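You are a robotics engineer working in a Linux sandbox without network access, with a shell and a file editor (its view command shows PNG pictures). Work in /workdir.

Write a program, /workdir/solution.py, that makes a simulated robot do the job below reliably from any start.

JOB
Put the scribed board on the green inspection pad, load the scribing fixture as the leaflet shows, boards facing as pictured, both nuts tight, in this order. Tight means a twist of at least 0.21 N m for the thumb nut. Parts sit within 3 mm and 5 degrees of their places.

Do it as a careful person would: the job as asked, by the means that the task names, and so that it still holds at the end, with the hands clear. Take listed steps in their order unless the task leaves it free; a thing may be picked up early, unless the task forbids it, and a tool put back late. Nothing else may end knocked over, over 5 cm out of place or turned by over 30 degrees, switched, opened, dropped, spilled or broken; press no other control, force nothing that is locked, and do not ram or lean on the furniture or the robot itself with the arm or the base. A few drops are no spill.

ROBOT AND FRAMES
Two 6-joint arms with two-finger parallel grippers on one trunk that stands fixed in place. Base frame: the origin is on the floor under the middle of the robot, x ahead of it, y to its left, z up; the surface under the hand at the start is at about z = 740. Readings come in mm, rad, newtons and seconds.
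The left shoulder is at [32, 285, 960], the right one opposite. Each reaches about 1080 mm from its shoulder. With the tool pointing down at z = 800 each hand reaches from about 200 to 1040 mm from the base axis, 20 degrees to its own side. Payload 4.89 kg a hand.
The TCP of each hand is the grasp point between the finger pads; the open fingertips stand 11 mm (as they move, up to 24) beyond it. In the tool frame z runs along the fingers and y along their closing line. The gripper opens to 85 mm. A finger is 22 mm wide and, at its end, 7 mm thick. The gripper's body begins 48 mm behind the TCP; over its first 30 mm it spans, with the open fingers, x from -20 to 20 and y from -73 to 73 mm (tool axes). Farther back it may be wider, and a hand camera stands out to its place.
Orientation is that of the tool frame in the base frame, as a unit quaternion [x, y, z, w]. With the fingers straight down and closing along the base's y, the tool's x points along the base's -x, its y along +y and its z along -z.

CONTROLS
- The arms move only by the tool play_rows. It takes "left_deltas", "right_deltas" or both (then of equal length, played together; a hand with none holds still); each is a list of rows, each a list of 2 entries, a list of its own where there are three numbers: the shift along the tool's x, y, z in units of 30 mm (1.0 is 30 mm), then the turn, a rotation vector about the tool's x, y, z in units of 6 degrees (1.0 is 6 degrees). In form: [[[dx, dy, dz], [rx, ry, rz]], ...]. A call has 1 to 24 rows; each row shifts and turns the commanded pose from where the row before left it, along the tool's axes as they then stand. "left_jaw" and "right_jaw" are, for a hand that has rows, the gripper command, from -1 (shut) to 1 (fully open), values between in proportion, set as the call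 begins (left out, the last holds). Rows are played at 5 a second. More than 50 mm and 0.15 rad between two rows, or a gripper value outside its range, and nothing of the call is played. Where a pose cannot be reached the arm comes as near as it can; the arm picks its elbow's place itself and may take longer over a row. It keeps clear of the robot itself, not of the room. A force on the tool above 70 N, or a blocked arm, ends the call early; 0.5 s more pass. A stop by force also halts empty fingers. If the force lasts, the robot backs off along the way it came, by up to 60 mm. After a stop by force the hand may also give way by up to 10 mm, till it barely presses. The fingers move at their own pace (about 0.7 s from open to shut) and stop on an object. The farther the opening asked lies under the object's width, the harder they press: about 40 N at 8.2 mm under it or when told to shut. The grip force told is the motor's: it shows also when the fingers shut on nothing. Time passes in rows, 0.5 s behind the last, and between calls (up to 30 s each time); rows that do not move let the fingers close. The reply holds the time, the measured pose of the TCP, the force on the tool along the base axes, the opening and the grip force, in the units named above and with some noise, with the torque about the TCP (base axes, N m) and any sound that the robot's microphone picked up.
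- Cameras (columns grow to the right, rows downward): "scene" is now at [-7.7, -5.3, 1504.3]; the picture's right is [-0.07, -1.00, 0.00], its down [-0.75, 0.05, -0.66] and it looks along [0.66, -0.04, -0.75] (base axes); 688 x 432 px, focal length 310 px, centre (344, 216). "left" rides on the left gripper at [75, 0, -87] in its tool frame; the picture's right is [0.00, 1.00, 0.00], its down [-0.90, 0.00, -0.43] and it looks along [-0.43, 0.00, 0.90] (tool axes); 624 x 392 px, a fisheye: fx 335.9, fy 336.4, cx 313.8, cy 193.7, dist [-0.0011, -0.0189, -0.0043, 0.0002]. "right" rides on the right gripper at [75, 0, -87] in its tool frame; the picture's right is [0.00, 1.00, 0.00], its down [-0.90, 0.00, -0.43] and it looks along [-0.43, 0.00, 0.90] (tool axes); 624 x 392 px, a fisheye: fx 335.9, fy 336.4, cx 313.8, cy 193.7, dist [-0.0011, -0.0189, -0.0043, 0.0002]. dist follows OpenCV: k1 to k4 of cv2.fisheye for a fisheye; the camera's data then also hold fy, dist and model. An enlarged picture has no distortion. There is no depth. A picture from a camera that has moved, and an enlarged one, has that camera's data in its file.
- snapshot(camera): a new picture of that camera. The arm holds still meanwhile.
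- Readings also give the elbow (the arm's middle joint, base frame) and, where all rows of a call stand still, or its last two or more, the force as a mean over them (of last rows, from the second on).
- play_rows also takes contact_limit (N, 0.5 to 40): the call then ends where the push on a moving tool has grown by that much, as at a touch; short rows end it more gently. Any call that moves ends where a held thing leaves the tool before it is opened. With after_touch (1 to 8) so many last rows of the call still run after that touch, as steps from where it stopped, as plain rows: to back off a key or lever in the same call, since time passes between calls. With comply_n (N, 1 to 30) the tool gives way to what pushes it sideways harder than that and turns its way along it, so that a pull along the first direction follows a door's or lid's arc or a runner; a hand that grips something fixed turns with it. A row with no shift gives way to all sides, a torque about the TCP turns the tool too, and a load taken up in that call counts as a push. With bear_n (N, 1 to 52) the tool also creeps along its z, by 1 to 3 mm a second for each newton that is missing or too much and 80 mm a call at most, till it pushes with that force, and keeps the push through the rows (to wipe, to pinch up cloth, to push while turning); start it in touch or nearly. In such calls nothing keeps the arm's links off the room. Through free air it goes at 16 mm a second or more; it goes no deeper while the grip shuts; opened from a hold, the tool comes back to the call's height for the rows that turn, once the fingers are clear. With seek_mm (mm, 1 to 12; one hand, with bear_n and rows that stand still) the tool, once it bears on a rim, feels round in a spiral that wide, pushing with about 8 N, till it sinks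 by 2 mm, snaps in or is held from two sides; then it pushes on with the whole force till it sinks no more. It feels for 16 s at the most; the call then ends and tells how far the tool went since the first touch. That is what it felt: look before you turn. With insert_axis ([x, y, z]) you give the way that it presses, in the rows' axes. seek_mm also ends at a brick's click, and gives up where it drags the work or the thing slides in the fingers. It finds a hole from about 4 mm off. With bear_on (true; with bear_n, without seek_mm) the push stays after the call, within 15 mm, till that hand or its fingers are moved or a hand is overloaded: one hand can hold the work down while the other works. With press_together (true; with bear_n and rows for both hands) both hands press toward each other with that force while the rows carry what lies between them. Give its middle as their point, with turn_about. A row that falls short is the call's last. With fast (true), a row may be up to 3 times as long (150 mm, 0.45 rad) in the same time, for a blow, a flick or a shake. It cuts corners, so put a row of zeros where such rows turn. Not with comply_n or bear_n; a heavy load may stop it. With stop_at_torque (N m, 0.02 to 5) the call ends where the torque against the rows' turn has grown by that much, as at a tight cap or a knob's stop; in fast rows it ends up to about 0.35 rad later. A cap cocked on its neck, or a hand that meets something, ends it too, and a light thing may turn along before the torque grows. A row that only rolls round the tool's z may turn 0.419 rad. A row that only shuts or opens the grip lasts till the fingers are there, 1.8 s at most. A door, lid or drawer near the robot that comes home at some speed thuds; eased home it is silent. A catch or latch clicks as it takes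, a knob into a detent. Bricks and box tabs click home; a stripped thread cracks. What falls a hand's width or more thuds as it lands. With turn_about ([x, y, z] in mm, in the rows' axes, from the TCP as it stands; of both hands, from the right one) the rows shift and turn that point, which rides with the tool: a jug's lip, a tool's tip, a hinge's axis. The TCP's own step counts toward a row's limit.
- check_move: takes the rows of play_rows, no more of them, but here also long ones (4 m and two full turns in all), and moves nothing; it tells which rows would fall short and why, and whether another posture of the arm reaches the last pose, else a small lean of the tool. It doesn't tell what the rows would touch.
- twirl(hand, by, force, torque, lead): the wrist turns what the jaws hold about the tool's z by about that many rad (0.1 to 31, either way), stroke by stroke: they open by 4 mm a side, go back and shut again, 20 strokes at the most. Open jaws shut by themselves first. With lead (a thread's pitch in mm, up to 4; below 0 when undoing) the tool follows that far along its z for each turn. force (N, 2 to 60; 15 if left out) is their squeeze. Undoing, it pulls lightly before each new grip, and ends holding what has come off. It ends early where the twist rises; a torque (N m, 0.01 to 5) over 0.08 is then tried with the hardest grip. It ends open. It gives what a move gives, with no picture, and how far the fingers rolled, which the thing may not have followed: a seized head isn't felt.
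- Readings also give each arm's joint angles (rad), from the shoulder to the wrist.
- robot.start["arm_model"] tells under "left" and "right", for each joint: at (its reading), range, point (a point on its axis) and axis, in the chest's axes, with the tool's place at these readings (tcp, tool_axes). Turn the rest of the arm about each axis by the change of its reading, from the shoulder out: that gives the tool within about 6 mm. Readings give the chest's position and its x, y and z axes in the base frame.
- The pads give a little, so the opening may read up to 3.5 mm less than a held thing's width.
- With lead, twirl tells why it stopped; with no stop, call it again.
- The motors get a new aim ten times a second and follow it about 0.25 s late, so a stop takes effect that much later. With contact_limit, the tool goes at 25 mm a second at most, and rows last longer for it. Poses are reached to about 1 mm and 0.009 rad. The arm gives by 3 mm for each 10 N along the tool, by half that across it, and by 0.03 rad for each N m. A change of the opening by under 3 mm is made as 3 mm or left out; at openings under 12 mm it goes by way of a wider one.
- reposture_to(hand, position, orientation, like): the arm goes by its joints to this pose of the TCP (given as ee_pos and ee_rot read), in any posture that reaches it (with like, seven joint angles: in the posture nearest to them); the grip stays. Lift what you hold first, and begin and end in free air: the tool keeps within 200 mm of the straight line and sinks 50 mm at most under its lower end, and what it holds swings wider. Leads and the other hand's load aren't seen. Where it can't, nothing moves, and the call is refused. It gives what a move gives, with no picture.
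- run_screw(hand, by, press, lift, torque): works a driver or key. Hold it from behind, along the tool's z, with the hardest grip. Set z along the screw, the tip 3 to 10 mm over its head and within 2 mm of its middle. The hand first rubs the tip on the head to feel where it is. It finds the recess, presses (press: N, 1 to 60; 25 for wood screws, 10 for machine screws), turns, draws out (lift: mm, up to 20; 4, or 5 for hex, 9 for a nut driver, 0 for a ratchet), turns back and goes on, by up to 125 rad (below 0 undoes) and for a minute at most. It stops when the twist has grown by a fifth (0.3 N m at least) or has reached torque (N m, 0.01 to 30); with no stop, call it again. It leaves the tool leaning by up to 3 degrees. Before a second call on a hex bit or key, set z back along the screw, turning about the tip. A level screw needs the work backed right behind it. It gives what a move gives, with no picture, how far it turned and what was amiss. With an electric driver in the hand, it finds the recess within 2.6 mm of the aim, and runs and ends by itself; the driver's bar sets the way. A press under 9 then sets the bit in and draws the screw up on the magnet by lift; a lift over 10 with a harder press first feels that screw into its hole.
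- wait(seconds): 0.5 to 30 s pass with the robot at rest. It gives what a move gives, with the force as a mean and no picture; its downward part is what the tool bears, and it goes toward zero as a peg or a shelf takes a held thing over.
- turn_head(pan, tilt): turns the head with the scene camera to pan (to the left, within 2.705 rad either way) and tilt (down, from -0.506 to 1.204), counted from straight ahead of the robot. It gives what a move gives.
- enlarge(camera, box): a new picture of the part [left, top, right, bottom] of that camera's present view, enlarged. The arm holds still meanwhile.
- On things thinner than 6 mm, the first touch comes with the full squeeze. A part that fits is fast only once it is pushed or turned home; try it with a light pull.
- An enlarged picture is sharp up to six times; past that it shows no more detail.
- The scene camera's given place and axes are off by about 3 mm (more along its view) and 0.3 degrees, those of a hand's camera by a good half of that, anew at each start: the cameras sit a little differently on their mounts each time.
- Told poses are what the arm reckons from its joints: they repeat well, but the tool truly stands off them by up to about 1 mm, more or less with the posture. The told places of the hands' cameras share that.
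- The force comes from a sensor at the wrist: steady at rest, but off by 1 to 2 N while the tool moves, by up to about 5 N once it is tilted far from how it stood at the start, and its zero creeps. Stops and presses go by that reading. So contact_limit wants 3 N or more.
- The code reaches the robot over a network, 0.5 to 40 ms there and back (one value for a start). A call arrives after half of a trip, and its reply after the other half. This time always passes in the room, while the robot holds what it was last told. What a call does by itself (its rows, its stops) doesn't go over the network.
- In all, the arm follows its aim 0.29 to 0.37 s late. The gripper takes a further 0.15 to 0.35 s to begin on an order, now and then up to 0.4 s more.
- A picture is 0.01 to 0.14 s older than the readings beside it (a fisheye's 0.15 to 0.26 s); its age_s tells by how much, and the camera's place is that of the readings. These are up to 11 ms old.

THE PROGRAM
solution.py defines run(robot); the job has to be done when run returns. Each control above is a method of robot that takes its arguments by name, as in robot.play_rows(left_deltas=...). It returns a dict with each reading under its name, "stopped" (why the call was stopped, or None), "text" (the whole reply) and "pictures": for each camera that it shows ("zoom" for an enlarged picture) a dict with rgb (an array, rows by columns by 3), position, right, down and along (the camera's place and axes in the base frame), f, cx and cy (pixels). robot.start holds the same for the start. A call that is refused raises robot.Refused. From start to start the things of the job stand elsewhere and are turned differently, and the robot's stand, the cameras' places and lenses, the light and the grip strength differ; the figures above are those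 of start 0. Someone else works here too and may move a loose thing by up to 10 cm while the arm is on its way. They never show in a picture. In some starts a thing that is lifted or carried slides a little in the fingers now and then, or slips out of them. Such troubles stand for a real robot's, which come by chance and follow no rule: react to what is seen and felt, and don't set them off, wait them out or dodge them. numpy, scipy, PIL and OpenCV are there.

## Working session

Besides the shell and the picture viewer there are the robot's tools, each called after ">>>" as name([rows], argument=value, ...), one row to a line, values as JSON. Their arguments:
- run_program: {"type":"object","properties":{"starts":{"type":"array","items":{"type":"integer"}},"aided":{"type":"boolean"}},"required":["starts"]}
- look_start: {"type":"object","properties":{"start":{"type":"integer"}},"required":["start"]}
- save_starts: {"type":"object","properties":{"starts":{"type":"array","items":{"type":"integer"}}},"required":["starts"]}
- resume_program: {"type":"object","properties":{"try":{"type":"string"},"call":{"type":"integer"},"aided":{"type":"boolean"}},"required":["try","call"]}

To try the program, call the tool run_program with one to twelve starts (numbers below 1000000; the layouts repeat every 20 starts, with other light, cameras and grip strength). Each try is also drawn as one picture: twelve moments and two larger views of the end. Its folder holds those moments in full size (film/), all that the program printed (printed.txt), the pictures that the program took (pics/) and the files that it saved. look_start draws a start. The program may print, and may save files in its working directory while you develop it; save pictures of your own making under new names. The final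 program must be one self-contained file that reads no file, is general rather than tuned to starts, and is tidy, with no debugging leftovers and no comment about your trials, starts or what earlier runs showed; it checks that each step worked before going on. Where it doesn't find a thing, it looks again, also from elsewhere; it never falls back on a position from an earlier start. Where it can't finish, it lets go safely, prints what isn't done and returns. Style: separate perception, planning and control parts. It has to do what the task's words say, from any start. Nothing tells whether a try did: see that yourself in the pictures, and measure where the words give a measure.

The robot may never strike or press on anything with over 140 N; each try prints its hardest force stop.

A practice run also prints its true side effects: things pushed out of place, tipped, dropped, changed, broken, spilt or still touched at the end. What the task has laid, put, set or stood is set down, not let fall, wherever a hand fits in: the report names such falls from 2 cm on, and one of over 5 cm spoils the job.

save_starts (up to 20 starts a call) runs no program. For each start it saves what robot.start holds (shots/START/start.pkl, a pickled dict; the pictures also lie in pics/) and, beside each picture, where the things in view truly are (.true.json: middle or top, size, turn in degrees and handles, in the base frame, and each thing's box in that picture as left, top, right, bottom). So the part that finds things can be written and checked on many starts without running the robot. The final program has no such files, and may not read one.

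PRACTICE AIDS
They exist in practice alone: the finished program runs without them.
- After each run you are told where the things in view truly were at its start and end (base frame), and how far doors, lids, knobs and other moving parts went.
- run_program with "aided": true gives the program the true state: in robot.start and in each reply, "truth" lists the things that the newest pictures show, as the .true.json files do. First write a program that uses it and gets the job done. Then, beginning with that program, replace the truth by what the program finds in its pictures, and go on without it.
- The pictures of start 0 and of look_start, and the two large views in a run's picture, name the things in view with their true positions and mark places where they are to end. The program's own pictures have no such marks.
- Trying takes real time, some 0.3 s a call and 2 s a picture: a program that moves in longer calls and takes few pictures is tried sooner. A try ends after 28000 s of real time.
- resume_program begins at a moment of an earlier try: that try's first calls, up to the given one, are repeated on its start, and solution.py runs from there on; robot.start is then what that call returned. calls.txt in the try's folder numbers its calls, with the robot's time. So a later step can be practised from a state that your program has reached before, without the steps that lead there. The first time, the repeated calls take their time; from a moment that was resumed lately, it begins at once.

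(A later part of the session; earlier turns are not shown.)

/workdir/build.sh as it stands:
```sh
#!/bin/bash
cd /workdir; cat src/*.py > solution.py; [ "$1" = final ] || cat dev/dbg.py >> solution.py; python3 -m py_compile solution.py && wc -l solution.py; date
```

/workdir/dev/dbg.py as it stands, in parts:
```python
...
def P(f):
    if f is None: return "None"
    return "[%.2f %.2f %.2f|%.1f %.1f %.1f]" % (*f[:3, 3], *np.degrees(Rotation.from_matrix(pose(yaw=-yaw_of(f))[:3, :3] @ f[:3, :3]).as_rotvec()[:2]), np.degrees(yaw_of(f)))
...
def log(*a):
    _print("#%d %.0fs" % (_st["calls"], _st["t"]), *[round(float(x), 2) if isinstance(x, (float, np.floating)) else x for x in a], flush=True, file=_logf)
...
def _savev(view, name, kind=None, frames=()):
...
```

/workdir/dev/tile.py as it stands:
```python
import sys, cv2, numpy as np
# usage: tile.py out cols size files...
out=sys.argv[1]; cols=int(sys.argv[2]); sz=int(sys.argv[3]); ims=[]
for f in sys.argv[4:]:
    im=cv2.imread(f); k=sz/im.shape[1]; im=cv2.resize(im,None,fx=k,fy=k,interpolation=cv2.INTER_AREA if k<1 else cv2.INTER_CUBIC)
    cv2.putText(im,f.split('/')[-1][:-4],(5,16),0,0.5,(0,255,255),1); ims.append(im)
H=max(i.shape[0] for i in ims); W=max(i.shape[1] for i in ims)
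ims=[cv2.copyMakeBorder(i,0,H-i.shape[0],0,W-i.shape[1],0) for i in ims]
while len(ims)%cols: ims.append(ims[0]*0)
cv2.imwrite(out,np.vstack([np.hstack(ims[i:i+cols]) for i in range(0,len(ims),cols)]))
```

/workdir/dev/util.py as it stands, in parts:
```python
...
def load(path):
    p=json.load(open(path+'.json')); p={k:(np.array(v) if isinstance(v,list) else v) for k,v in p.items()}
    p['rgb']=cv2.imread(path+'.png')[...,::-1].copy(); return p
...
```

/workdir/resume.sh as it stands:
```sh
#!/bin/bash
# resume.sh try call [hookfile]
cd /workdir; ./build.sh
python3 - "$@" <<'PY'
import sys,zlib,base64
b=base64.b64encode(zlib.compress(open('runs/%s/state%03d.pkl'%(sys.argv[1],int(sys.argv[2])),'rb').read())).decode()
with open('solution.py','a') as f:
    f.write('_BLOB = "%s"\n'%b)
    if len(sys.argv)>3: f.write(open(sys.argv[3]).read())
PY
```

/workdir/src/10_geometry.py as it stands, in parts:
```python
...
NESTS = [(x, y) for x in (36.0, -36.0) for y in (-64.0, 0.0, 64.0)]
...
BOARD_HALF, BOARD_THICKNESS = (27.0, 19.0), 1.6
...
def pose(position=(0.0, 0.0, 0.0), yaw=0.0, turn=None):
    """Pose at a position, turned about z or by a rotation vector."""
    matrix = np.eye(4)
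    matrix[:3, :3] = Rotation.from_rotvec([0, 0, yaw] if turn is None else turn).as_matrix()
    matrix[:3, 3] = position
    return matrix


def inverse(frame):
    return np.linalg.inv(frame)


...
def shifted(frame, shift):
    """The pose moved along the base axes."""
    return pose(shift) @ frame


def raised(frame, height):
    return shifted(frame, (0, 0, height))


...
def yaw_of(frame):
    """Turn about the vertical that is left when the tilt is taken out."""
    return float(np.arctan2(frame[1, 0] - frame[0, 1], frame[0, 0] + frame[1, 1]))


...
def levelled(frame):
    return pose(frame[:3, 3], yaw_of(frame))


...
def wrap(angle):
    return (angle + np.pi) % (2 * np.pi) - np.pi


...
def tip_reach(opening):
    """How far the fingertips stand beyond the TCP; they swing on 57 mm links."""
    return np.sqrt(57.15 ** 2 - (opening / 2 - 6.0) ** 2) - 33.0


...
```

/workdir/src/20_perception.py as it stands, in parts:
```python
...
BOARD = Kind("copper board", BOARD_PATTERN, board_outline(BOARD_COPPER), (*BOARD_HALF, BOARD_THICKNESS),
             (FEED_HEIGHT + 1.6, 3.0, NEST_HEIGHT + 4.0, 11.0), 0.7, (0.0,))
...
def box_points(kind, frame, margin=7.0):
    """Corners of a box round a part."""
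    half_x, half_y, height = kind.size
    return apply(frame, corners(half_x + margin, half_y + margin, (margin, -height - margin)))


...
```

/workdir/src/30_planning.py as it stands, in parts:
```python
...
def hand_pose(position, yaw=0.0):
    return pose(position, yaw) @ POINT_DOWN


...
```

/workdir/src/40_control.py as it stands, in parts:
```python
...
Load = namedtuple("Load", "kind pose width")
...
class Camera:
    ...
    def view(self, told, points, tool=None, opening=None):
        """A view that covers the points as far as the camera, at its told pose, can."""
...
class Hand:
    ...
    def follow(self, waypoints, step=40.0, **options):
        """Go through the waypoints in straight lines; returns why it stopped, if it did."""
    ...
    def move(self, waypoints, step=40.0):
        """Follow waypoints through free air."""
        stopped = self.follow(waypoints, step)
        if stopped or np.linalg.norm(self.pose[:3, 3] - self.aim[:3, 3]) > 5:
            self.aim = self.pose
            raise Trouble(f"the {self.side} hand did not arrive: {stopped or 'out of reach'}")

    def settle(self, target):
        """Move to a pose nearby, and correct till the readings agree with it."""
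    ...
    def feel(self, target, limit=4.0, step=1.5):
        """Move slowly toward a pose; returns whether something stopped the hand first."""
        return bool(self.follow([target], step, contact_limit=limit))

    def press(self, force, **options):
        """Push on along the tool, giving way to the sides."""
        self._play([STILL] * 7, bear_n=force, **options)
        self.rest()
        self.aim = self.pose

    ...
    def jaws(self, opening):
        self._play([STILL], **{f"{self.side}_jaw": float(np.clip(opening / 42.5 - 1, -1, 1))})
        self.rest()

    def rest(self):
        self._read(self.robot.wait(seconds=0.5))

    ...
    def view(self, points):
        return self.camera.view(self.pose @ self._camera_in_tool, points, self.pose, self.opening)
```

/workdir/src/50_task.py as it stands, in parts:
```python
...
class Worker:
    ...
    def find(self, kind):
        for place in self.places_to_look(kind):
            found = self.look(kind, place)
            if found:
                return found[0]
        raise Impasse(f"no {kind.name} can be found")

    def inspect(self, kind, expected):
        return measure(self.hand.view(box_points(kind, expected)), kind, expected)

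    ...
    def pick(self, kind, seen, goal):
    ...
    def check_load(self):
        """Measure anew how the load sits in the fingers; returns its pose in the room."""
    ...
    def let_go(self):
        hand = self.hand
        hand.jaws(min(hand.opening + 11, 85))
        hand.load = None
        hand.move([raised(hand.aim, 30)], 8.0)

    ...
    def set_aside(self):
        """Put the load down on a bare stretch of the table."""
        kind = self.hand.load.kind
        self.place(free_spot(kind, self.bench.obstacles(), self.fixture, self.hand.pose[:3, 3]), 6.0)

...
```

```bash
cd /workdir && cat src/50_task.py dev/dbg.py
```

```text
# =============================================================================
# The job
# =============================================================================

ATTEMPTS = 6
TIGHT = 0.3


class Bench:
    """What is known of the work place: the fixture, and where the other things were last seen."""

    def __init__(self, robot, hands):
        self.robot, self.hands = robot, hands
        self.camera = Camera(robot, "scene")
        self.fixture = None
        self.seen = {kind.name: [] for kind in (BOARD, SCRIBED, PIN, MASK, NUT, HOLDER, PAD)}
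        self.placed = []

    def park(self):
        for hand in self.hands:
            hand.move(route(hand.aim, hand_pose(PARKING[hand.side]), hand.wrist, self.fixture))

    def survey(self, kinds, pan=0.0):
        """Look over the whole table with the head's camera, the hands out of the way."""
        self.park()
        self.robot.turn_head(pan=pan, tilt=0.85)
        self.camera.lens = self.robot.snapshot(camera="scene")["pictures"]["scene"]
        half = np.ptp(TABLE_X) / 2, np.ptp(TABLE_Y) / 6
        centres = [np.array([np.mean(TABLE_X), np.mean(TABLE_Y) + side * 2 * half[1], TABLE_Z]) for side in (0, -1, 1)]
        views = [self.camera.view(camera_pose(self.camera.lens), centre + corners(half[0], half[1] + 70))
                 for centre in centres]

        def matches(pattern, height, apart):
            found = [(item, view) for view, centre in zip(views, centres)
                     for item in match(view, pattern, centre + (0, 0, height), np.add(half, 10), apart)]
            return sorted(found, key=lambda pair: -pair[0].score)

        if self.fixture is None:
            found = matches(FIXTURE_PATTERN, NEST_HEIGHT, 100)
            if not found:
                raise Trouble("the fixture is not in sight")
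            self.fixture = found[0][0].pose
        for kind in kinds:
            poses = []
            for item, view in matches(kind.pattern, kind.heights[0], 1.4 * min(kind.size[:2])):
                if (on_bench(view, item.pose, self.fixture) and not self.is_fitting(kind, item.pose, 22) and
                        all(distance(item.pose, other) > min(kind.size[:2]) for other in poses)):
                    poses.append(item.pose)
            self.seen[kind.name] = poses[:len(NESTS) + 2] if kind in (BOARD, NUT) else poses[:1]

    def is_fitting(self, kind, frame, reach):
        """Whether what was seen is a part already in its place, or a bush taken for a nut."""
        known = [goal for other, goal in self.placed if other is kind]
        if kind is NUT:
            known += [self.fixture @ pose((*bush, 0)) for bush in BUSHES]
        return any(distance(frame, goal) < reach for goal in known)

    def note(self, views, kind, place, half):
        """Replace what was known of a kind round a place by what close views show."""
        found = [frame for frame in recognise(views, kind, place, (half, half))
                 if on_bench(views[0], frame, self.fixture) and
                 not any(other is kind and is_seated(kind, frame, goal) for other, goal in self.placed)]
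        kept = [frame for frame in self.seen[kind.name]
                if np.abs(frame[:2, 3] - place[:2]).max() > half - 30 and
                all(distance(frame, other) > 30 for other in found)]
        self.seen[kind.name] = found + kept
        return found

    def forget(self, kind, frame):
        self.seen[kind.name] = [other for other in self.seen[kind.name] if distance(other, frame) > 8]

    def obstacles(self, but=None):
        things = self.placed + [(kind, frame) for kind in (BOARD, SCRIBED, PIN, MASK, NUT, HOLDER, PAD)
                                for frame in self.seen[kind.name] if frame is not but]
        return np.vstack([apply(self.fixture, fixture_points())] + [part_points(*thing) for thing in things])


class Worker:
    """One hand's skills. Its fixture is the fixture's pose as this hand reckons it."""

    def __init__(self, hand, bench):
        self.hand, self.bench = hand, bench
        self.fixture = None

    def travel(self, target):
        """Go to a pose; a load is carried slowly, and no higher than it has to be."""
        hand, bench = self.hand, self.bench
        if hand.load is None:
            hand.move(route(hand.aim, target, hand.wrist, bench.fixture))
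        else:
            height = bench.obstacles()[:, 2].max() + 7 + max(hang(tool, hand.load) for tool in (hand.aim, target))
            radius = np.hypot(*hand.load.kind.size[:2])
            hand.move(route(hand.aim, target, hand.wrist, bench.fixture, radius, height), 20.0)

    def calibrate(self):
        """Measure the fixture and the camera's mounting from the nests' dots and one touch."""
        hand, fixture, sightings = self.hand, self.bench.fixture, []
        hand.jaws(85)
        for position, yaw in (((-10, 0, 150), 0.0), ((-10, 0, 130), 1.3), ((-10, 0, 130), -1.3),
                              ((-10, -80, 110), 0.0), ((-10, 80, 110), 0.0), ((-10, 0, 90), 0.0)):
            self.travel(fixture @ hand_pose(position, yaw))
            view = hand.view(apply(fixture, corners(75, 100)))
            if not sightings:
                pattern = FIXTURE_PATTERN._replace(step=1.0, yaws=yaw_of(fixture) + degrees(-4, 5, 1))
                found = match(view, pattern, fixture[:3, 3], (30, 30), 100)
                if not found:
                    raise Trouble("the fixture is not where it seemed to be")
                fixture = found[0].pose
            sightings.append((view, *find_dots(view, fixture)))
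        if min(len(indices) for _, indices, _ in sightings) < 5:
            raise Trouble("the nests do not show clearly")
        mount, fixture, _ = calibrate(sightings, fixture)
        bare = np.bincount(sightings[-1][1] // 3, minlength=len(NESTS))
        hand.jaws(14)
        spot = fixture @ hand_pose((*NESTS[len(NESTS) - 1 - bare[::-1].argmax()], tip_reach(14)))
        self.travel(raised(spot, 10))
        touched = hand.feel(raised(spot, -6), step=1.0)
        hand.rest()
        height = hand.pose[2, 3] - tip_reach(hand.opening)
        hand.move([raised(hand.aim, 30)])
        mount, fixture, miss = calibrate(sightings, raised(fixture, height - fixture[2, 3]))
        if not touched or miss > 0.5:
            raise Trouble("the fixture could not be measured")
        hand.camera.mount = mount
        self.fixture = self.bench.fixture = fixture

    # ---- Finding

    def look(self, kind, place, half=120.0):
        """Look round a place for loose things of a kind, and at what lies next to them."""
        hand, bench = self.hand, self.bench
        if hand.opening < 80:
            hand.jaws(85)
        sides = [look_pose(place + (0, y, 0), self.fixture, LOOK_Z + 40 * (kind is MASK)) for y in (-40, 40)]
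        views = []
        for tool in sorted(sides, key=lambda tool: distance(tool, hand.pose)):
            self.travel(tool)
            views.append(hand.view(place + corners(*2 * [half + 0.5 * max(kind.size[:2]) + 40 * (kind is PIN)])))
        found = bench.note(views, kind, place, half)
        for other in (HOLDER, MASK, NUT):
            close = [frame for frame in bench.seen[other.name]
                     if any(distance(frame, part) < max(other.size) + 60 for part in found)]
            if other is not kind and close:
                for frame in recognise(views, other, close[0][:3, 3], (30, 30))[:1]:
                    bench.forget(other, close[0])
                    bench.seen[other.name].insert(0, frame)
        return sorted(found, key=lambda frame: distance(frame, pose(place)))

    def places_to_look(self, kind):
        clues = (PIN, HOLDER) if kind is PIN else (kind,)
        for survey in (False, True):
            if survey:
                self.bench.survey(clues[-1:])
            yield from [frame[:3, 3] for clue in clues for frame in self.bench.seen[clue.name]]
        for place in search_places():
            if np.linalg.norm(place[:2] - self.hand.wrist.origin) < 900:
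                yield place

    def find(self, kind):
        for place in self.places_to_look(kind):
            found = self.look(kind, place)
            if found:
                return found[0]
        raise Impasse(f"no {kind.name} can be found")

    def inspect(self, kind, expected):
        return measure(self.hand.view(box_points(kind, expected)), kind, expected)

    # ---- Picking and placing

    def pick(self, kind, seen, goal):
        hand = self.hand
        part = resting(seen)
        grasp = plan_grasp(kind, part, self.bench.obstacles(seen), hand.wrist, self.fixture, goal)
        top = part_points(kind, part)[:, 2].max()
        hover = top + 12 - apply(grasp.pose, (0, 0, tip_reach(grasp.width)))[2]
        hand.jaws(grasp.opening)
        self.travel(raised(grasp.pose, hover))
        closer = self.inspect(kind, part)
        if closer is None or distance(closer, part) > 5:
            raise Trouble(f"the {kind.name} is no longer where it was")
        target = resting(closer) @ inverse(part) @ grasp.pose
        hand.settle(raised(target, hover))
        if hand.feel(target, step=3.0) and hand.pose[2, 3] - target[2, 3] > 6:
            raise Trouble(f"the fingers do not get down to the {kind.name}")
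        hand.jaws(grasp.width - (5 if kind in (BOARD, SCRIBED) else 12))
        if not hand.grips(grasp.width):
            raise Trouble(f"the {kind.name} is not between the fingers")
        hand.load = Load(kind, inverse(hand.pose) @ closer, grasp.width)
        self.bench.forget(kind, seen)
        hand.move([raised(hand.aim, 18)], 4.5)
        self.check_load()

    def check_load(self):
        """Measure anew how the load sits in the fingers; returns its pose in the room."""
        hand, kind = self.hand, self.hand.load.kind
        held = kind._replace(outline=pin_outline(PIN_LENGTH)) if kind is PIN else kind
        part = self.inspect(held, hand.pose @ hand.load.pose) if hand.holds_load() else None
        if part is None:
            raise Trouble(f"the {kind.name} is not held as it should be")
        hand.load = hand.load._replace(pose=inverse(hand.pose) @ part)
        return part

    def lower(self, goal, slack=1.5):
        """Bring the load down to its goal; returns whether it got there."""
        hand, kind = self.hand, self.hand.load.kind
        lead_in = LEAD_IN[kind.name]
        goal = plan_placing(kind, hand.load.pose, goal, hand.wrist, self.fixture)
        if kind is BOARD and not can_place(goal @ inverse(hand.load.pose), hand.load.width, self.bench.obstacles()):
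            raise Trouble(f"the {kind.name} has to be gripped anew")
        if distance(hand.pose @ hand.load.pose, goal) > 10:
            self.travel(raised(goal, lead_in + 8) @ inverse(hand.load.pose))
        else:
            hand.move([raised(goal, lead_in + 8) @ inverse(hand.load.pose)], 5.0)
        self.check_load()
        target = goal @ inverse(hand.load.pose)
        hand.settle(raised(target, lead_in))
        hand.feel(raised(target, -1.5), limit=5.0, step=1.0)
        hand.rest()
        for options in ({"comply_n": 2}, {"comply_n": 2}, {"seek_mm": 4}):
            if hand.pose[2, 3] - target[2, 3] < slack or not hand.holds_load():
                break
            hand.press(6, **options)
        return self.check_load()[2, 3] - goal[2, 3] < slack + 0.5

    def let_go(self):
        hand = self.hand
        hand.jaws(min(hand.opening + 11, 85))
        hand.load = None
        hand.move([raised(hand.aim, 30)], 8.0)

    def place(self, goal, slack=1.5):
        kind = self.hand.load.kind
        if not any(self.lower(goal, slack) for _ in range(3)):
            raise Trouble(f"the {kind.name} does not go into its place")
        part = self.hand.pose @ self.hand.load.pose
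        self.let_go()
        self.bench.seen[kind.name].insert(0, part)
        return part

    def set_aside(self):
        """Put the load down on a bare stretch of the table."""
        kind = self.hand.load.kind
        self.place(free_spot(kind, self.bench.obstacles(), self.fixture, self.hand.pose[:3, 3]), 6.0)

    def recover(self):
        """Get the hand empty and clear after a mishap, noting where a lost part may lie."""
        hand = self.hand
        hand.rest()
        hand.aim = hand.pose
        if hand.holds_load():
            spot = free_spot(hand.load.kind, self.bench.obstacles(), self.fixture, hand.pose[:3, 3])
            target = hand_pose(spot[:3, 3], hand_yaw(hand.pose))
            self.travel(raised(target, 60))
            hand.feel(raised(target, -hand.load.kind.size[2]), step=2.0)
        if hand.load:
            self.bench.seen[hand.load.kind.name].insert(0, levelled(hand.pose @ hand.load.pose))
        self.let_go()

    def persist(self, action):
        """Try a step till it works."""
        for attempt in range(ATTEMPTS):
            try:
                if attempt:
                    self.recover()
                return action()
            except Trouble as trouble:
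                print(f"Trying again: {trouble}")
                last = trouble
        raise Impasse(last)

    def confirm(self, kind, expected, goal):
        """Check with the camera that a part rests at its goal, and book it as placed."""
        part = self.inspect(kind, expected)
        if part is None or not is_seated(kind, part, goal):
            raise Trouble(f"the {kind.name} does not rest in its place")
        self.bench.forget(kind, expected)
        self.bench.placed.append((kind, part))

    def fetch(self, kind, goal, slack=1.5):
        def once():
            self.pick(kind, self.find(kind), goal)
            self.confirm(kind, self.place(goal, slack), goal)
        if not self.bench.is_fitting(kind, goal, 15):
            self.persist(once)

    # ---- Nuts

    def grip_nut(self, stud):
        """Put the open fingers round the nut on a stud; returns how high it stands over its seat."""
        hand, width = self.hand, 2 * NUT_RADIUS
        seat = self.fixture @ pose((*stud, MASK_SEAT + NUT_HEIGHT))
        above = hand_pose(seat[:3, 3] + (0, 0, tip_reach(width) + 18), hand_yaw(hand.pose))
        if distance(hand.pose, seat) > 10:
            hand.jaws(width + 13)
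            self.travel(hand_pose(above[:3, 3]))
        view = hand.view(box_points(NUT, raised(seat, 6), 12))
        found = [measure(view, NUT, raised(seat, height)) for height in (0, 5, 10)]
        found = [nut for nut in found if nut is not None and distance(nut, seat) < 3]
        if not found:
            self.bench.seen[NUT.name].insert(0, seat)
            raise Trouble("the thumb nut is not on its stud")
        height = np.median([nut[2, 3] for nut in found]) - seat[2, 3]
        depth = NUT_HEIGHT - 3.5
        target = hand_pose(seat[:3, 3] + (0, 0, height + tip_reach(width) - depth), hand_yaw(hand.pose))
        hand.settle(raised(target, max(hand.pose[2, 3] - target[2, 3], 0)))
        hand.feel(target, step=3.0)
        return height

    def tighten(self, stud):
        """Run the nut on a stud down till it is tight on its seat."""
        heights = []
        for _ in range(8):
            heights.append(self.grip_nut(stud))
            stopped = self.hand.twirl(by=15, force=15, torque=TIGHT, lead=THREAD_PITCH)
            if stopped and "torque asked" in stopped:
                self.hand.move([raised(self.hand.aim, 25)], 8.0)
                return
        raise Trouble("the thumb nut does not come tight")

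    def fit_nut(self, stud):
        def once():
            start = self.fixture @ pose((*stud, STUD_TOP + NUT_HEIGHT - 3))
            self.pick(NUT, self.find(NUT), start)
            if not any(self.lower(start) for _ in range(3)):
                raise Trouble("the thumb nut does not go onto its stud")
            self.hand.load = None
            self.hand.twirl(by=9, force=15, torque=TIGHT, lead=THREAD_PITCH)
            self.tighten(stud)
            seat = self.fixture @ pose((*stud, MASK_SEAT + NUT_HEIGHT))
            self.confirm(NUT, seat, seat)
        self.persist(once)


def resting(frame):
    """The pose without a tilt that is too small to be real."""
    return levelled(frame) if tilt_of(frame) < 0.07 else frame


def is_seated(kind, part, goal):
    twist = min(abs(wrap(yaw_of(part) - yaw_of(goal) - yaw)) for yaw in kind.twins)
    aside = 12.0 if kind is SCRIBED else 2.2
    return (distance(part, goal) < aside and abs(part[2, 3] - goal[2, 3]) < 2.0 and
            tilt_of(part) < 0.06 and (twist < 0.06 or kind is SCRIBED))


class Job:
    """The steps of the job: boards with the left hand, all else with the right."""

    def __init__(self, robot):
        hands = Hand(robot, "left"), Hand(robot, "right")
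        self.bench = Bench(robot, hands)
        self.left, self.right = (Worker(hand, self.bench) for hand in hands)
        self.steps = [("measuring the fixture", self.prepare),
                      ("clearing loose nuts away", self.clear_nuts),
                      ("the scribed board on the pad", self.unload),
                      ("six boards in the nests", self.load_boards),
                      ("two pins in the bushes", self.insert_pins),
                      ("the mask on the pins", self.lay_mask),
                      ("both nuts tight", self.fit_nuts)]

    def prepare(self):
        self.bench.survey((BOARD, SCRIBED, MASK, NUT, HOLDER, PAD))
        for worker in (self.left, self.right):
            self.bench.park()
            worker.persist(worker.calibrate)

    def clear_nuts(self):
        worker = self.right
        pad = worker.persist(lambda: worker.find(PAD))

        def clear_one():
            nuts = [nut for nut in worker.look(NUT, apply(worker.fixture, (-20, 0, -NEST_HEIGHT)), 170)
                    if in_the_way(nut, worker.fixture, pad)]
            if nuts:
                worker.pick(NUT, nuts[0], nuts[0])
                worker.set_aside()
            return bool(nuts)

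        for _ in range(ATTEMPTS):
            if not worker.persist(clear_one):
                return
        raise Impasse("a thumb nut stays in the way")

    def unload(self):
        self.bench.park()
        pad = self.bench.seen[PAD.name][0]
        self.left.fetch(SCRIBED, raised(pad, BOARD_THICKNESS), 4.5)

    def load_boards(self):
        for nest in NESTS:
            self.left.fetch(BOARD, self.left.fixture @ pose((*nest, BOARD_THICKNESS)))

    def insert_pins(self):
        self.bench.park()
        for bush in BUSHES:
            self.right.fetch(PIN, self.right.fixture @ pose((*bush, BASE_TOP + PIN_LENGTH)))

    def lay_mask(self):
        self.right.fetch(MASK, self.right.fixture @ pose((0, 0, MASK_SEAT)))

    def fit_nuts(self):
        for stud in STUDS:
            self.right.fit_nut(stud)

    def run(self):
        while self.steps:
            self.steps[0][1]()
            self.steps.pop(0)

    def stand_clear(self):
        for worker in (self.left, self.right):
            if worker.hand.load:
                worker.recover()
        self.bench.park()


def run(robot):
    job = Job(robot)
    try:
        job.run()
    except (Impasse, Trouble, robot.Refused) as reason:
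        print(f"Stopped: {reason}. Not done: {'; '.join(name for name, _ in job.steps)}.")
    try:
        job.stand_clear()
    except (Trouble, robot.Refused) as reason:
        print(f"The hands are not parked: {reason}")


# ---- development aids
import pickle, time as _time
np.set_printoptions(precision=2, suppress=True, linewidth=220)
_st = {"n": 0, "calls": 0, "t": 0}
_logf = open("log.txt", "w")
def P(f):
    if f is None: return "None"
    return "[%.2f %.2f %.2f|%.1f %.1f %.1f]" % (*f[:3, 3], *np.degrees(Rotation.from_matrix(pose(yaw=-yaw_of(f))[:3, :3] @ f[:3, :3]).as_rotvec()[:2]), np.degrees(yaw_of(f)))
_print = print
def log(*a):
    _print("#%d %.0fs" % (_st["calls"], _st["t"]), *[round(float(x), 2) if isinstance(x, (float, np.floating)) else x for x in a], flush=True, file=_logf)
def print(*a):
    log("PRINT", *a); _print("#%d" % _st["calls"], *a)
def _savev(view, name, kind=None, frames=()):
    im = np.clip(view.rgb, 0, 255).astype(np.uint8)[..., ::-1].copy()
    for frame in frames:
        for e in kind.outline(apply(inverse(frame), view.eye)):
            pts = apply(frame, e.points)
            if len(pts):
                for (u, v), s in zip(view.project(pts), view.sees(pts)):
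                    if abs(u) < 2000 and abs(v) < 2000:
                        cv2.circle(im, (int(u * 16), int(v * 16)), 16, (0, 255, 0) if s else (0, 0, 255), -1, cv2.LINE_AA, 4)
    name = "d%03d_%s" % (_st["calls"], name)
    cv2.imwrite(name + ".jpg", im, [cv2.IMWRITE_JPEG_QUALITY, 80])
    lens = {k: v for k, v in view.lens.items() if k != "rgb"}
    pickle.dump(dict(call=_st["calls"], lens=lens, pose=view.pose, tool=view.tool, opening=view.opening, frames=list(frames), kind=kind and kind.name,
                     gains=np.mean(view.rgb, (0, 1)) / np.mean(view.lens["rgb"], (0, 1))), open(name + ".pkl", "wb"))
_fits = []
_fit_outline = fit_outline
def fit_outline(*a, **k):
    f = _fit_outline(*a, **k); _fits.append(round(f.support, 2)); return f
_measure = measure
def measure(view, kind, expected, *a, **k):
    _fits.clear(); r = _measure(view, kind, expected, *a, **k)
    log("measure", kind.name.split()[-1], P(r), "rel", P(None if r is None else inverse(expected) @ r), _fits,
        "tool", P(None if r is None else POINT_DOWN @ inverse(view.tool) @ r), "open", view.opening)
    _savev(view, "m_" + kind.name.split()[-1], kind, [expected if r is None else r]); return r
_recognise = recognise
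def recognise(views, kind, centre, half, *a, **k):
    _fits.clear(); r = _recognise(views, kind, centre, half, *a, **k)
    log("recognise", kind.name.split()[-1], np.round(centre[:2]), [P(f) for f in r], _fits[:16])
    for i, view in enumerate(views): _savev(view, "r%d_" % i + kind.name.split()[-1], kind, r)
    return r
_calibrate = calibrate
def calibrate(s, f):
    r = _calibrate(s, f); log("calib", [len(x[1]) for x in s], P(r[0]), P(r[1]), r[2]); return r
_plan_grasp = plan_grasp
def plan_grasp(kind, part, *a, **k):
    g = _plan_grasp(kind, part, *a, **k); log("grasp", kind.name, P(g.pose @ POINT_DOWN), "dz", g.pose[2, 3] - part[2, 3], [round(float(x), 1) for x in g[1:]]); return g
def _wrap(cls, name, show):
    f = getattr(cls, name)
    def g(self, *a, **k):
        r = f(self, *a, **k); show(self, r, *a, **k); return r
    setattr(cls, name, g)
_wrap(Bench, "survey", lambda s, r, kinds, *a, **k: log("survey", P(s.fixture), {k.name.split()[-1] + str(i): np.round(f[:2, 3]).tolist() for k in kinds for i, f in enumerate(s.seen[k.name])}))
_wrap(Hand, "feel", lambda s, r, t, *a, **k: log("feel", r, s.pose[:3, 3] - t[:3, 3], s.force))
_wrap(Hand, "press", lambda s, r, *a, **k: log("press", a, k, P(s.pose @ POINT_DOWN), s.force))
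_wrap(Hand, "twirl", lambda s, r, *a, **k: log("twirl", k, r, P(s.pose @ POINT_DOWN), _st.get("extra")))
class _Spy:
    def __init__(s, robot):
        s._r = robot; s.start = robot.start; s.Refused = robot.Refused; s.last = {}
    def __getattr__(s, name):
        f = getattr(s._r, name)
        def call(**kw):
            r = f(**kw); _st["calls"] += 1; _st["t"] = r.get("time_s", _st["t"])
            txt = r["text"]
            _st["extra"] = [l for l in txt.split("\n") if l.startswith(("fingers", "strokes"))]
            if r.get("stopped") and "changed by as much" not in r["stopped"] and name != "twirl": log("STOP", r["stopped"], r.get("left_ee_pos"), r.get("right_ee_pos"))
            for l in txt.split("\n"):
                if "sound" in l or "heard" in l: log("SOUND", l)
            return r
        return call
_KINDS = {k.name: k for k in list(globals().values()) if isinstance(k, Kind)}
import io, base64, zlib
class _Pk(pickle.Pickler):
    def persistent_id(s, o):
        if isinstance(o, _Spy): return "robot"
        if isinstance(o, Kind): return o.name
def _state(job):
    objs = dict(bench=job.bench, left=job.left, right=job.right, lh=job.left.hand, rh=job.right.hand, lc=job.left.hand.camera, rc=job.right.hand.camera, sc=job.bench.camera)
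    st = {}
    for n, o in objs.items():
        st[n] = {k: (("Load", *v) if isinstance(v, Load) else ({**v, "rgb": np.zeros(v["rgb"].shape[:2] + (0,))} if k == "lens" else (vars(v) if k == "wrist" else v))) for k, v in vars(o).items() if k not in ("robot", "hands", "camera", "hand", "bench")}
    return st
def _checkpoint():
    job = _st.get("job")
    if job is not None:
        with open("state%03d.pkl" % _st["calls"], "wb") as f: _Pk(f).dump((len(job.steps), _st["calls"], _state(job)))
        log("checkpoint")
def _restore(spy, blob):
    class U(pickle.Unpickler):
        def persistent_load(s, i): return spy if i == "robot" else _KINDS[i]
    n, _st["calls"], st = U(io.BytesIO(zlib.decompress(base64.b64decode(blob)))).load()
    new = lambda c: c.__new__(c)
    objs = dict(bench=new(Bench), left=new(Worker), right=new(Worker), lh=new(Hand), rh=new(Hand), lc=new(Camera), rc=new(Camera), sc=new(Camera))
    for name, o in objs.items():
        for k, v in st[name].items():
            if k == "wrist": w = new(Wrist); vars(w).update(v); v = w
            if isinstance(v, tuple) and v and isinstance(v[0], str) and v[0] == "Load": v = Load(*v[1:])
            setattr(o, k, v)
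        o.robot = spy
    b = objs["bench"]; b.hands = objs["lh"], objs["rh"]; b.camera = objs["sc"]
    for w, h, c in (("left", "lh", "lc"), ("right", "rh", "rc")):
        objs[w].hand, objs[w].bench, objs[h].camera = objs[h], b, objs[c]
    g = globals(); keep = g["Hand"], g["Bench"], g["Worker"]
    g["Hand"] = lambda r, side: objs[side[0] + "h"]; g["Bench"] = lambda *a: b; g["Worker"] = lambda h, *a: objs[h.side]
    job = _Job(spy); g["Hand"], g["Bench"], g["Worker"] = keep
    job.steps = job.steps[len(job.steps) - n:]
    return job
for _n in ("find", "recover"):
    def _mk(f):
        def g(self, *a, **k):
            _checkpoint(); return f(self, *a, **k)
        return g
    setattr(Worker, _n, _mk(getattr(Worker, _n)))
_Job = Job
_BLOB = None
_HOOK = None
def Job(spy):
    job = _st["job"] = _restore(spy, _BLOB) if _BLOB else _Job(spy)
    if _HOOK: _HOOK(job)
    return job
_run = run
def run(robot):
    _run(_Spy(robot))
```

View /workdir/start0/pics/000_scene.png

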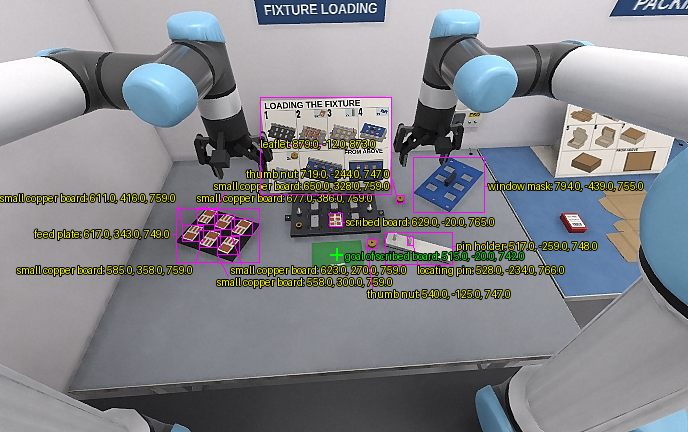

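```bash
cd /workdir && grep -n "checkpoint\|grasp\|PRINT\|STOP" runs/012_start3/log.txt | cut -c1-170 | head -70; ls runs/012_start3 | grep m_pin | head -20
```

```text
8:#51 73s checkpoint
11:#63 86s checkpoint
13:#69 93s grasp scribed board [728.86 -20.21 784.69|0.0 0.0 0.0] dz 19.15 [38.0, 50.0, 7.6]
21:#90 118s checkpoint
23:#96 124s grasp copper board [605.42 320.18 775.49|0.0 0.0 -17.5] dz 16.65 [38.0, 50.0, 7.7]
31:#122 158s checkpoint
33:#128 165s grasp copper board [584.68 259.57 776.77|0.0 0.0 158.5] dz 16.65 [38.0, 50.0, 32.6]
41:#153 200s checkpoint
43:#159 207s grasp copper board [673.55 297.45 776.05|0.0 0.0 159.5] dz 16.65 [38.0, 50.0, 6.9]
51:#180 239s checkpoint
53:#186 246s grasp copper board [625.85 381.09 774.98|0.0 0.0 164.5] dz 16.65 [38.0, 50.0, 33.9]
61:#208 279s checkpoint
63:#214 286s grasp copper board [693.78 357.96 776.03|0.0 0.0 -16.5] dz 16.65 [38.0, 50.0, 99.0]
71:#235 314s checkpoint
73:#241 320s grasp copper board [653.30 236.78 775.96|0.0 0.0 -21.5] dz 16.65 [38.0, 50.0, 99.0]
81:#263 349s checkpoint
85:#267 353s grasp locating pin [560.07 -190.25 791.99|0.0 0.0 -0.0] dz 4.14 [10.0, 22.0, 11.9]
93:#288 383s checkpoint
97:#294 389s grasp locating pin [548.71 -146.03 792.49|0.0 0.0 0.0] dz 4.14 [10.0, 22.0, 12.4]
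105:#317 421s checkpoint
107:#323 428s grasp window mask [906.73 -387.13 772.65|0.0 0.0 -70.4] dz 27.15 [12.0, 24.0, 99.0]
115:#349 468s checkpoint
118:#355 476s grasp thumb nut [549.47 -352.33 767.44|0.0 0.0 -2.3] dz 13.62 [27.6, 39.6, 9.3]
142:#391 718s checkpoint
144:#397 726s grasp thumb nut [650.93 -394.92 769.04|0.0 0.0 -0.9] dz 13.62 [27.6, 39.6, 99.0]
d271_m_pin.jpg
d271_m_pin.pkl
d278_m_pin.jpg
d278_m_pin.pkl
d280_m_pin.jpg
d280_m_pin.pkl
d284_m_pin.jpg
d284_m_pin.pkl
d288_m_pin.jpg
d288_m_pin.pkl
d298_m_pin.jpg
d298_m_pin.pkl
d306_m_pin.jpg
d306_m_pin.pkl
d308_m_pin.jpg
d308_m_pin.pkl
d313_m_pin.jpg
d313_m_pin.pkl
d317_m_pin.jpg
d317_m_pin.pkl
```

```bash
cd /workdir && mkdir -p hooks && cat > hooks/pinch.py <<'E'
def _HOOK(job):
    w = job.left; h = w.hand
    def step():
        goal = w.fixture @ pose((*NESTS[0], BOARD_THICKNESS))
        w.pick(BOARD, w.find(BOARD), goal)
        w.set_aside()
        part = job.bench.seen[BOARD.name][0]
        log("aside", P(part))
        for trial, (play, push, yaw, width) in enumerate(((6, 0.5, 0, 38), (6, 2.0, 0, 38), (6, 0.5, np.pi/2, 54), (12, 0.5, 0, 38))):
            part = levelled(w.inspect(BOARD, part))
            h.jaws(width + play)
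            yaw = yaw if abs(wrap(yaw_of(part) + yaw)) < 1.7 else yaw + np.pi
            t = part @ hand_pose((0, 0, tip_reach(width + play) - 1.6), yaw)
            h.settle(raised(t, 8))
            h.feel(raised(t, -4), limit=3.0, step=1.0); h.rest()
            log("touch", h.pose[2, 3] - tip_reach(h.opening), h.force)
            h.jaws(width - 5)
            log("closed", h.opening, h.grip_force, h.force, h.pose[2, 3] - tip_reach(h.opening))
            h.load = Load(BOARD, inverse(h.pose) @ part, width)
            h.move([raised(h.aim, 15)], 4.5)
            log("lifted", h.opening, h.grip_force, h.force)
            try:
                w.check_load()
                h.move([shifted(h.aim, (0, 40, 0))], 20); h.move([shifted(h.aim, (0, -40, 0))], 20)
                p = w.check_load()
                h.feel(raised(h.aim, -17), step=1.5); h.rest()
                part = h.pose @ h.load.pose
            except Trouble as e:
                log("fail", e)
            w.let_go()
    job.steps = [("x", step)]
E
./resume.sh 012_start3 90 hooks/pinch.py; python3 dev/tile.py out/pins.jpg 4 400 runs/012_start3/d2{71,78,80,84,88}_m_pin.jpg runs/012_start3/d3{06,08,13}_m_pin.jpg
```

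```text
1536 solution.py
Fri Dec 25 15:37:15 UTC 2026
```

>>> resume_program(try="012_start3", call=90)

```text
start 3: the program ran to its end; ended at 225 s after 76 calls; force stops 0; side effects: none; picture: runs/013_start3/film.png
truly, at the start (base frame, mm): scribed board middle [729.0, -20.0, 765.0], turned -90.0 degrees; green inspection pad top [615.0, -20.0, 742.0], turned 90.0 degrees; small copper board middle [694.0, 358.0, 759.0], turned -106.0 degrees; small copper board middle [674.0, 298.0, 759.0], turned 70.0 degrees; small copper board middle [653.0, 237.0, 759.0], turned -111.0 degrees; small copper board middle [626.0, 381.0, 759.0], turned 75.0 degrees; small copper board middle [605.0, 320.0, 759.0], turned -107.0 degrees; small copper board middle [585.0, 260.0, 759.0], turned 69.0 degrees; window mask middle [908.0, -387.0, 755.0], turned 109.0 degrees; locating pin middle [550.0, -146.0, 766.0], turned 104.0 degrees; locating pin middle [561.0, -190.0, 766.0], turned 104.0 degrees; thumb nut middle [652.0, -395.0, 747.0], turned 85.0 degrees; thumb nut middle [550.0, -353.0, 747.0], turned -126.0 degrees; feed plate middle [640.0, 309.0, 749.0], turned -108.0 degrees; pin holder middle [568.0, -216.0, 748.0], turned -76.0 degrees; leaflet middle [971.0, 100.0, 873.0], turned -85.0 degrees
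truly, at the end (base frame, mm): scribed board middle [613.0, -20.0, 743.0], turned -90.0 degrees; green inspection pad top [615.0, -20.0, 742.0], turned 90.0 degrees; small copper board middle [694.0, 358.0, 759.0], turned -106.0 degrees; small copper board middle [674.0, 298.0, 759.0], turned 70.0 degrees; small copper board middle [653.0, 237.0, 759.0], turned -111.0 degrees; small copper board middle [626.0, 381.0, 759.0], turned 75.0 degrees; small copper board middle [501.0, 340.0, 741.0], turned -90.0 degrees; small copper board middle [585.0, 260.0, 759.0], turned 69.0 degrees; window mask middle [908.0, -387.0, 755.0], turned 109.0 degrees; locating pin middle [550.0, -146.0, 766.0], turned 104.0 degrees; locating pin middle [561.0, -190.0, 766.0], turned 104.0 degrees; thumb nut middle [652.0, -395.0, 747.0], turned 85.0 degrees; thumb nut middle [550.0, -353.0, 747.0], turned -126.0 degrees; feed plate middle [640.0, 309.0, 749.0], turned -108.0 degrees; pin holder middle [568.0, -216.0, 748.0], turned -76.0 degrees
```

View /workdir/out/pins.jpg

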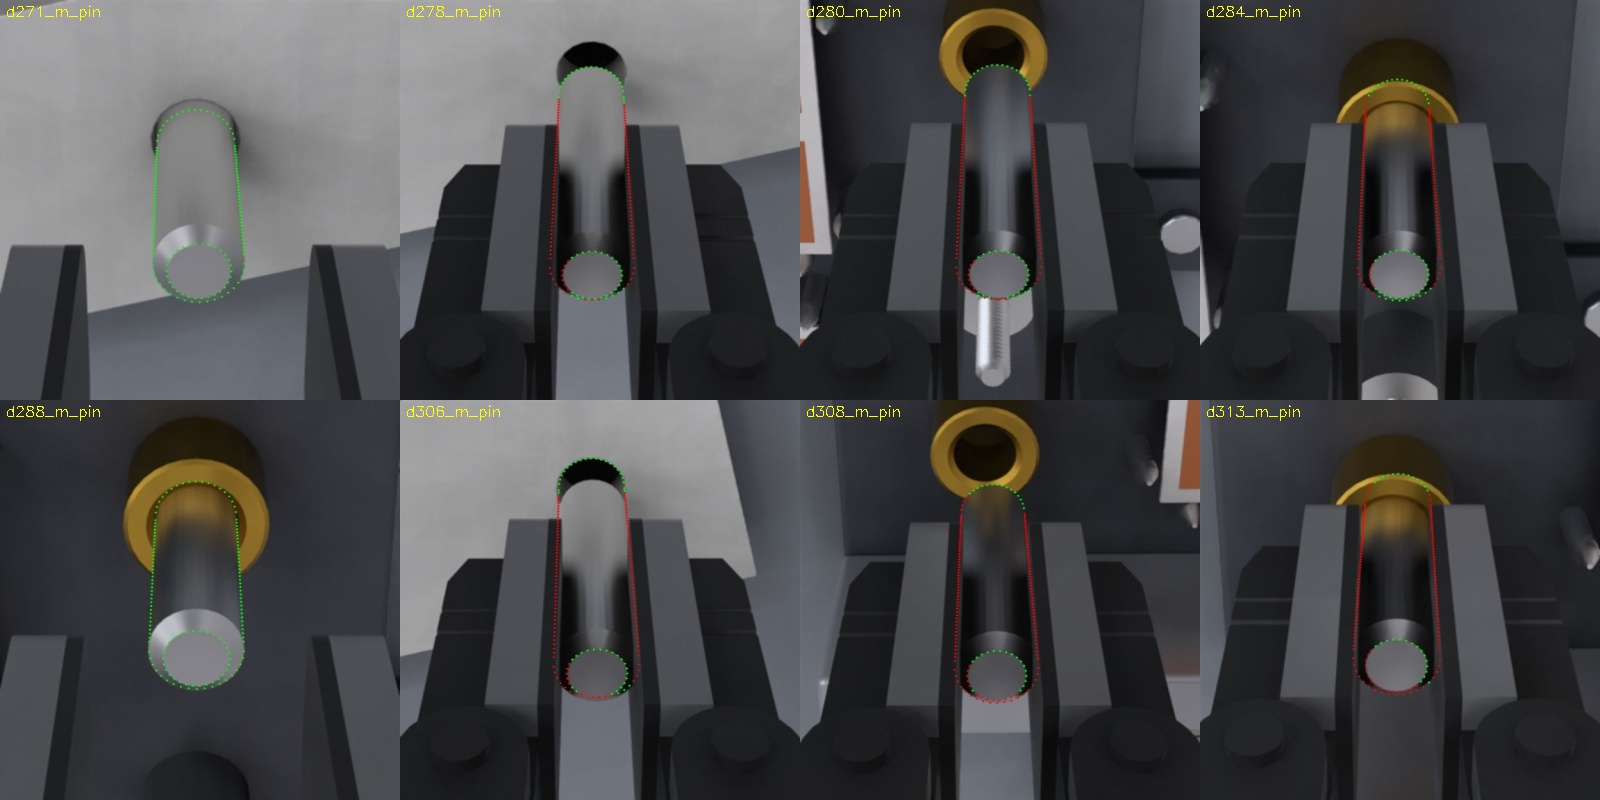

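```bash
cd /workdir && cut -c1-230 runs/013_start3/log.txt
```

```text
#90 0s checkpoint
#96 124s recognise board [615. 331.] ['[584.28 260.81 762.76|-1.2 -1.6 158.5]', '[604.37 320.69 762.32|-0.3 1.9 -17.4]', '[624.38 380.64 762.56|1.0 -1.4 164.7]', '[671.68 298.23 762.07|0.5 -1.2 159.5]', '[691.82 358.15 761.91|-0.8
#96 124s grasp copper board [604.37 320.69 778.97|0.0 0.0 -17.4] dz 16.65 [38.0, 50.0, 5.9]
#100 130s measure board [605.77 320.20 760.14|-0.0 0.5 -17.5] rel [1.47 -0.04 -2.18|-0.0 0.5 -0.0] [1.0] tool [1.75 0.44 -37.65|-0.1 0.3 -0.2] open 50.2
#102 133s feel False [-0.57 -0.1   0.8 ] [-0.6 -0.2  0.6]
#106 137s measure board [605.99 319.87 778.23|-0.7 0.7 -17.4] rel [0.03 -0.30 -0.01|-0.6 0.2 0.1] [1.0] tool [0.61 -0.09 -17.57|-0.8 0.5 -0.2] open 38.0
#108 140s measure board [499.95 339.76 757.51|-0.1 -0.0 -0.1] rel [-0.01 0.11 -0.33|-0.1 -0.0 0.0] [1.0] tool [0.60 0.01 -17.90|-0.9 0.4 -0.1] open 38.0
#110 143s feel True [-0.06  0.1   5.51] [-0.1  0.5  0.7]
#112 144s measure board [499.80 339.83 745.70|0.3 0.0 -0.1] rel [-0.15 -0.35 0.09|0.1 0.0 -0.0] [1.0] tool [0.46 -0.33 -17.80|-0.9 0.5 -0.1] open 38.0
#115 148s aside [499.80 339.83 745.70|0.3 0.0 -0.1]
#116 148s measure board [499.85 339.92 741.93|0.1 0.2 0.2] rel [0.05 0.07 -3.77|-0.2 0.2 0.3] [1.0] tool [-0.66 -0.71 -51.26|-1.1 0.6 0.2] open 48.6
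#121 155s feel True [0.25 0.38 3.6 ] [-0.5  0.1  1.2]
#122 156s touch 739.95 [-0.5 -0.1  0.5]
#124 163s closed 32.7 0.1 [-0.7 -0.5  6.5] 741.2
#125 165s lifted 32.7 0.1 [-0.4 -0.1 -0.1]
#125 165s fail the copper board is not held as it should be
#129 169s measure board [500.03 340.04 742.06|0.0 0.2 0.2] rel [0.18 0.13 0.13|0.0 0.2 -0.0] [1.0] tool [0.23 0.04 -64.44|0.0 0.2 -0.2] open 44.1
#133 175s feel True [-0.03 -0.24  3.68] [-0.8  0.2  0.8]
#134 176s touch 740.15 [-0.7  0.1  0.4]
#136 182s closed 32.7 0.1 [-0.8  0.1  6.8] 741.1
#137 184s lifted 32.7 0.0 [-0.4  0.3 -0.3]
#137 184s fail the copper board is not held as it should be
#141 188s measure board [500.43 339.94 742.14|0.1 0.1 0.2] rel [0.41 -0.10 0.08|0.1 0.1 -0.0] [1.0] tool [0.63 0.04 -64.76|0.1 0.1 0.3] open 44.1
#145 196s feel True [-0.53 -0.34  3.4 ] [-0.3 -0.1  0.2]
#146 197s touch 739.93 [-0.4 -0.4  0.3]
#148 200s closed 49.0 1.6 [-1.2 -0.5  8.8] 741.03
#149 201s lifted 48.6 0.1 [-0.4 -0.1 -0.5]
#149 201s fail the copper board is not held as it should be
#153 205s measure board [500.07 340.27 742.16|-0.1 0.1 0.1] rel [-0.36 0.33 0.03|-0.1 0.1 -0.1] [1.0] tool [0.67 -0.67 -62.04|-0.1 0.1 -90.1] open 60.0
#157 213s feel True [-0.07  0.13  3.64] [-0.3  0.   0.7]
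#158 214s touch 740.24 [-0.4 -0.1  0.5]
#160 217s closed 33.1 0.0 [-1.8  0.   8.4] 741.13
#161 218s lifted 32.7 0.1 [-0.2 -0.1 -0.2]
#161 218s fail the copper board is not held as it should be
```

```bash
cd /workdir && cat > hooks/pinch.py <<'E'
def _HOOK(job):
    w = job.left; h = w.hand
    def step():
        goal = w.fixture @ pose((*NESTS[0], BOARD_THICKNESS))
        w.pick(BOARD, w.find(BOARD), goal)
        w.set_aside()
        part = job.bench.seen[BOARD.name][0]
        log("aside", P(part))
        for trial, (play, bear, lean, width) in enumerate(((6, 10, 0, 38), (6, 25, 0, 38), (6, 40, 0, 38), (6, 0, 25, 38), (6, 10, 25, 38), (6, 25, 25, 38), (6, 10, 45, 38))):
            log("TRIAL", play, bear, lean)
            part = levelled(w.inspect(BOARD, part))
            h.jaws(width + play)
            yaw = 0
            a = np.radians(lean)
            t = part @ pose((0, 0, -1.6 + 11 * np.sin(a)), yaw) @ pose(turn=(0, a, 0)) @ hand_pose((0, 0, tip_reach(width + play)))
            h.settle(raised(t, 8))
            h.feel(raised(t, -4), limit=3.0, step=1.0); h.rest()
            log("touch", h.pose[2, 3] - t[2, 3], h.force)
            if bear:
                if lean:
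                    h.follow([raised(h.pose, -bear * 0.25)], 1.0); h.rest()
                else:
                    h.press(bear, bear_on=True)
                log("bear", h.pose[2, 3] - t[2, 3], h.force)
            h.jaws(width - 5)
            log("closed", h.opening, h.grip_force, h.force, h.pose[2, 3] - t[2, 3])
            _savev(h.view(box_points(BOARD, part)), "pinch", BOARD, [])
            h.load = Load(BOARD, inverse(h.pose) @ part, width)
            h.aim = h.pose
            h.move([raised(h.aim, 25)], 4.5)
            log("lifted", h.opening, h.grip_force, h.force)
            try:
                w.check_load()
                h.move([shifted(h.aim, (0, 40, 0))], 20); h.move([shifted(h.aim, (0, -40, 0))], 20)
                p = w.check_load()
                h.feel(raised(h.aim, -27), step=1.5); h.rest()
                part = h.pose @ h.load.pose
            except Trouble as e:
                log("fail", e)
            w.let_go()
    job.steps = [("x", step)]
E
./resume.sh 012_start3 90 hooks/pinch.py
```

```text
1536 solution.py
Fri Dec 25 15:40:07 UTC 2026
```

>>> resume_program(try="012_start3", call=90)

```text
start 3: the program ran to its end; ended at 173 s after 46 calls; force stops 0; side effects: none; picture: runs/014_start3/film.png
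truly, at the start (base frame, mm): scribed board middle [729.0, -20.0, 765.0], turned -90.0 degrees; green inspection pad top [615.0, -20.0, 742.0], turned 90.0 degrees; small copper board middle [694.0, 358.0, 759.0], turned -106.0 degrees; small copper board middle [674.0, 298.0, 759.0], turned 70.0 degrees; small copper board middle [653.0, 237.0, 759.0], turned -111.0 degrees; small copper board middle [626.0, 381.0, 759.0], turned 75.0 degrees; small copper board middle [605.0, 320.0, 759.0], turned -107.0 degrees; small copper board middle [585.0, 260.0, 759.0], turned 69.0 degrees; window mask middle [908.0, -387.0, 755.0], turned 109.0 degrees; locating pin middle [550.0, -146.0, 766.0], turned 104.0 degrees; locating pin middle [561.0, -190.0, 766.0], turned 104.0 degrees; thumb nut middle [652.0, -395.0, 747.0], turned 85.0 degrees; thumb nut middle [550.0, -353.0, 747.0], turned -126.0 degrees; feed plate middle [640.0, 309.0, 749.0], turned -108.0 degrees; pin holder middle [568.0, -216.0, 748.0], turned -76.0 degrees; leaflet middle [971.0, 100.0, 873.0], turned -85.0 degrees
truly, at the end (base frame, mm): scribed board middle [613.0, -20.0, 743.0], turned -90.0 degrees; green inspection pad top [615.0, -20.0, 742.0], turned 90.0 degrees; small copper board middle [694.0, 358.0, 759.0], turned -106.0 degrees; small copper board middle [674.0, 298.0, 759.0], turned 70.0 degrees; small copper board middle [653.0, 237.0, 759.0], turned -111.0 degrees; small copper board middle [626.0, 381.0, 759.0], turned 75.0 degrees; small copper board middle [500.0, 340.0, 741.0], turned -89.0 degrees; small copper board middle [585.0, 260.0, 759.0], turned 69.0 degrees; window mask middle [908.0, -387.0, 755.0], turned 109.0 degrees; locating pin middle [550.0, -146.0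, 766.0], turned 104.0 degrees; locating pin middle [561.0, -190.0, 766.0], turned 104.0 degrees; thumb nut middle [652.0, -395.0, 747.0], turned 85.0 degrees; thumb nut middle [550.0, -353.0, 747.0], turned -126.0 degrees; feed plate middle [640.0, 309.0, 749.0], turned -108.0 degrees; pin holder middle [568.0, -216.0, 748.0], turned -76.0 degrees
#130 Stopped: the left hand did not arrive: stopped in row 4 (left hand): the held thing left the tool; the commanded pose is now the measured one. Not done: x.
```

```bash
cd /workdir && cut -c1-200 runs/014_start3/log.txt | tail -n +11 | grep -v feel; python3 dev/tile.py out/t.jpg 4 400 runs/014_start3/*pinch.jpg
```

```text
#118 150s TRIAL 6 10 0
#119 150s measure board [499.66 339.79 741.94|-0.1 0.2 0.9] rel [-0.25 0.19 -5.10|0.3 0.1 0.7] [1.0] tool [0.65 0.08 -50.38|-0.3 1.2 0.6] open 48.6
#124 158s touch -0.2 [-0.2  0.1  0.9]
#126 161s press (10,) {'bear_on': True} [499.50 339.40 761.80|-0.0 -0.2 0.8] [-1.9  0.2  9.1]
#126 161s bear -0.4 [-1.9  0.2  9.1]
#128 163s closed 31.5 2.6 [-2.4 -0.9 14.7] 2.2
#130 164s STOP stopped in row 4 (left hand): the held thing left the tool; the commanded pose is now the measured one [499.0, 339.1, 773.2] [472.0, -430.8, 1040.2]
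#130 164s PRINT Stopped: the left hand did not arrive: stopped in row 4 (left hand): the held thing left the tool; the commanded pose is now the measured one. Not done: x.
#130 164s checkpoint
```

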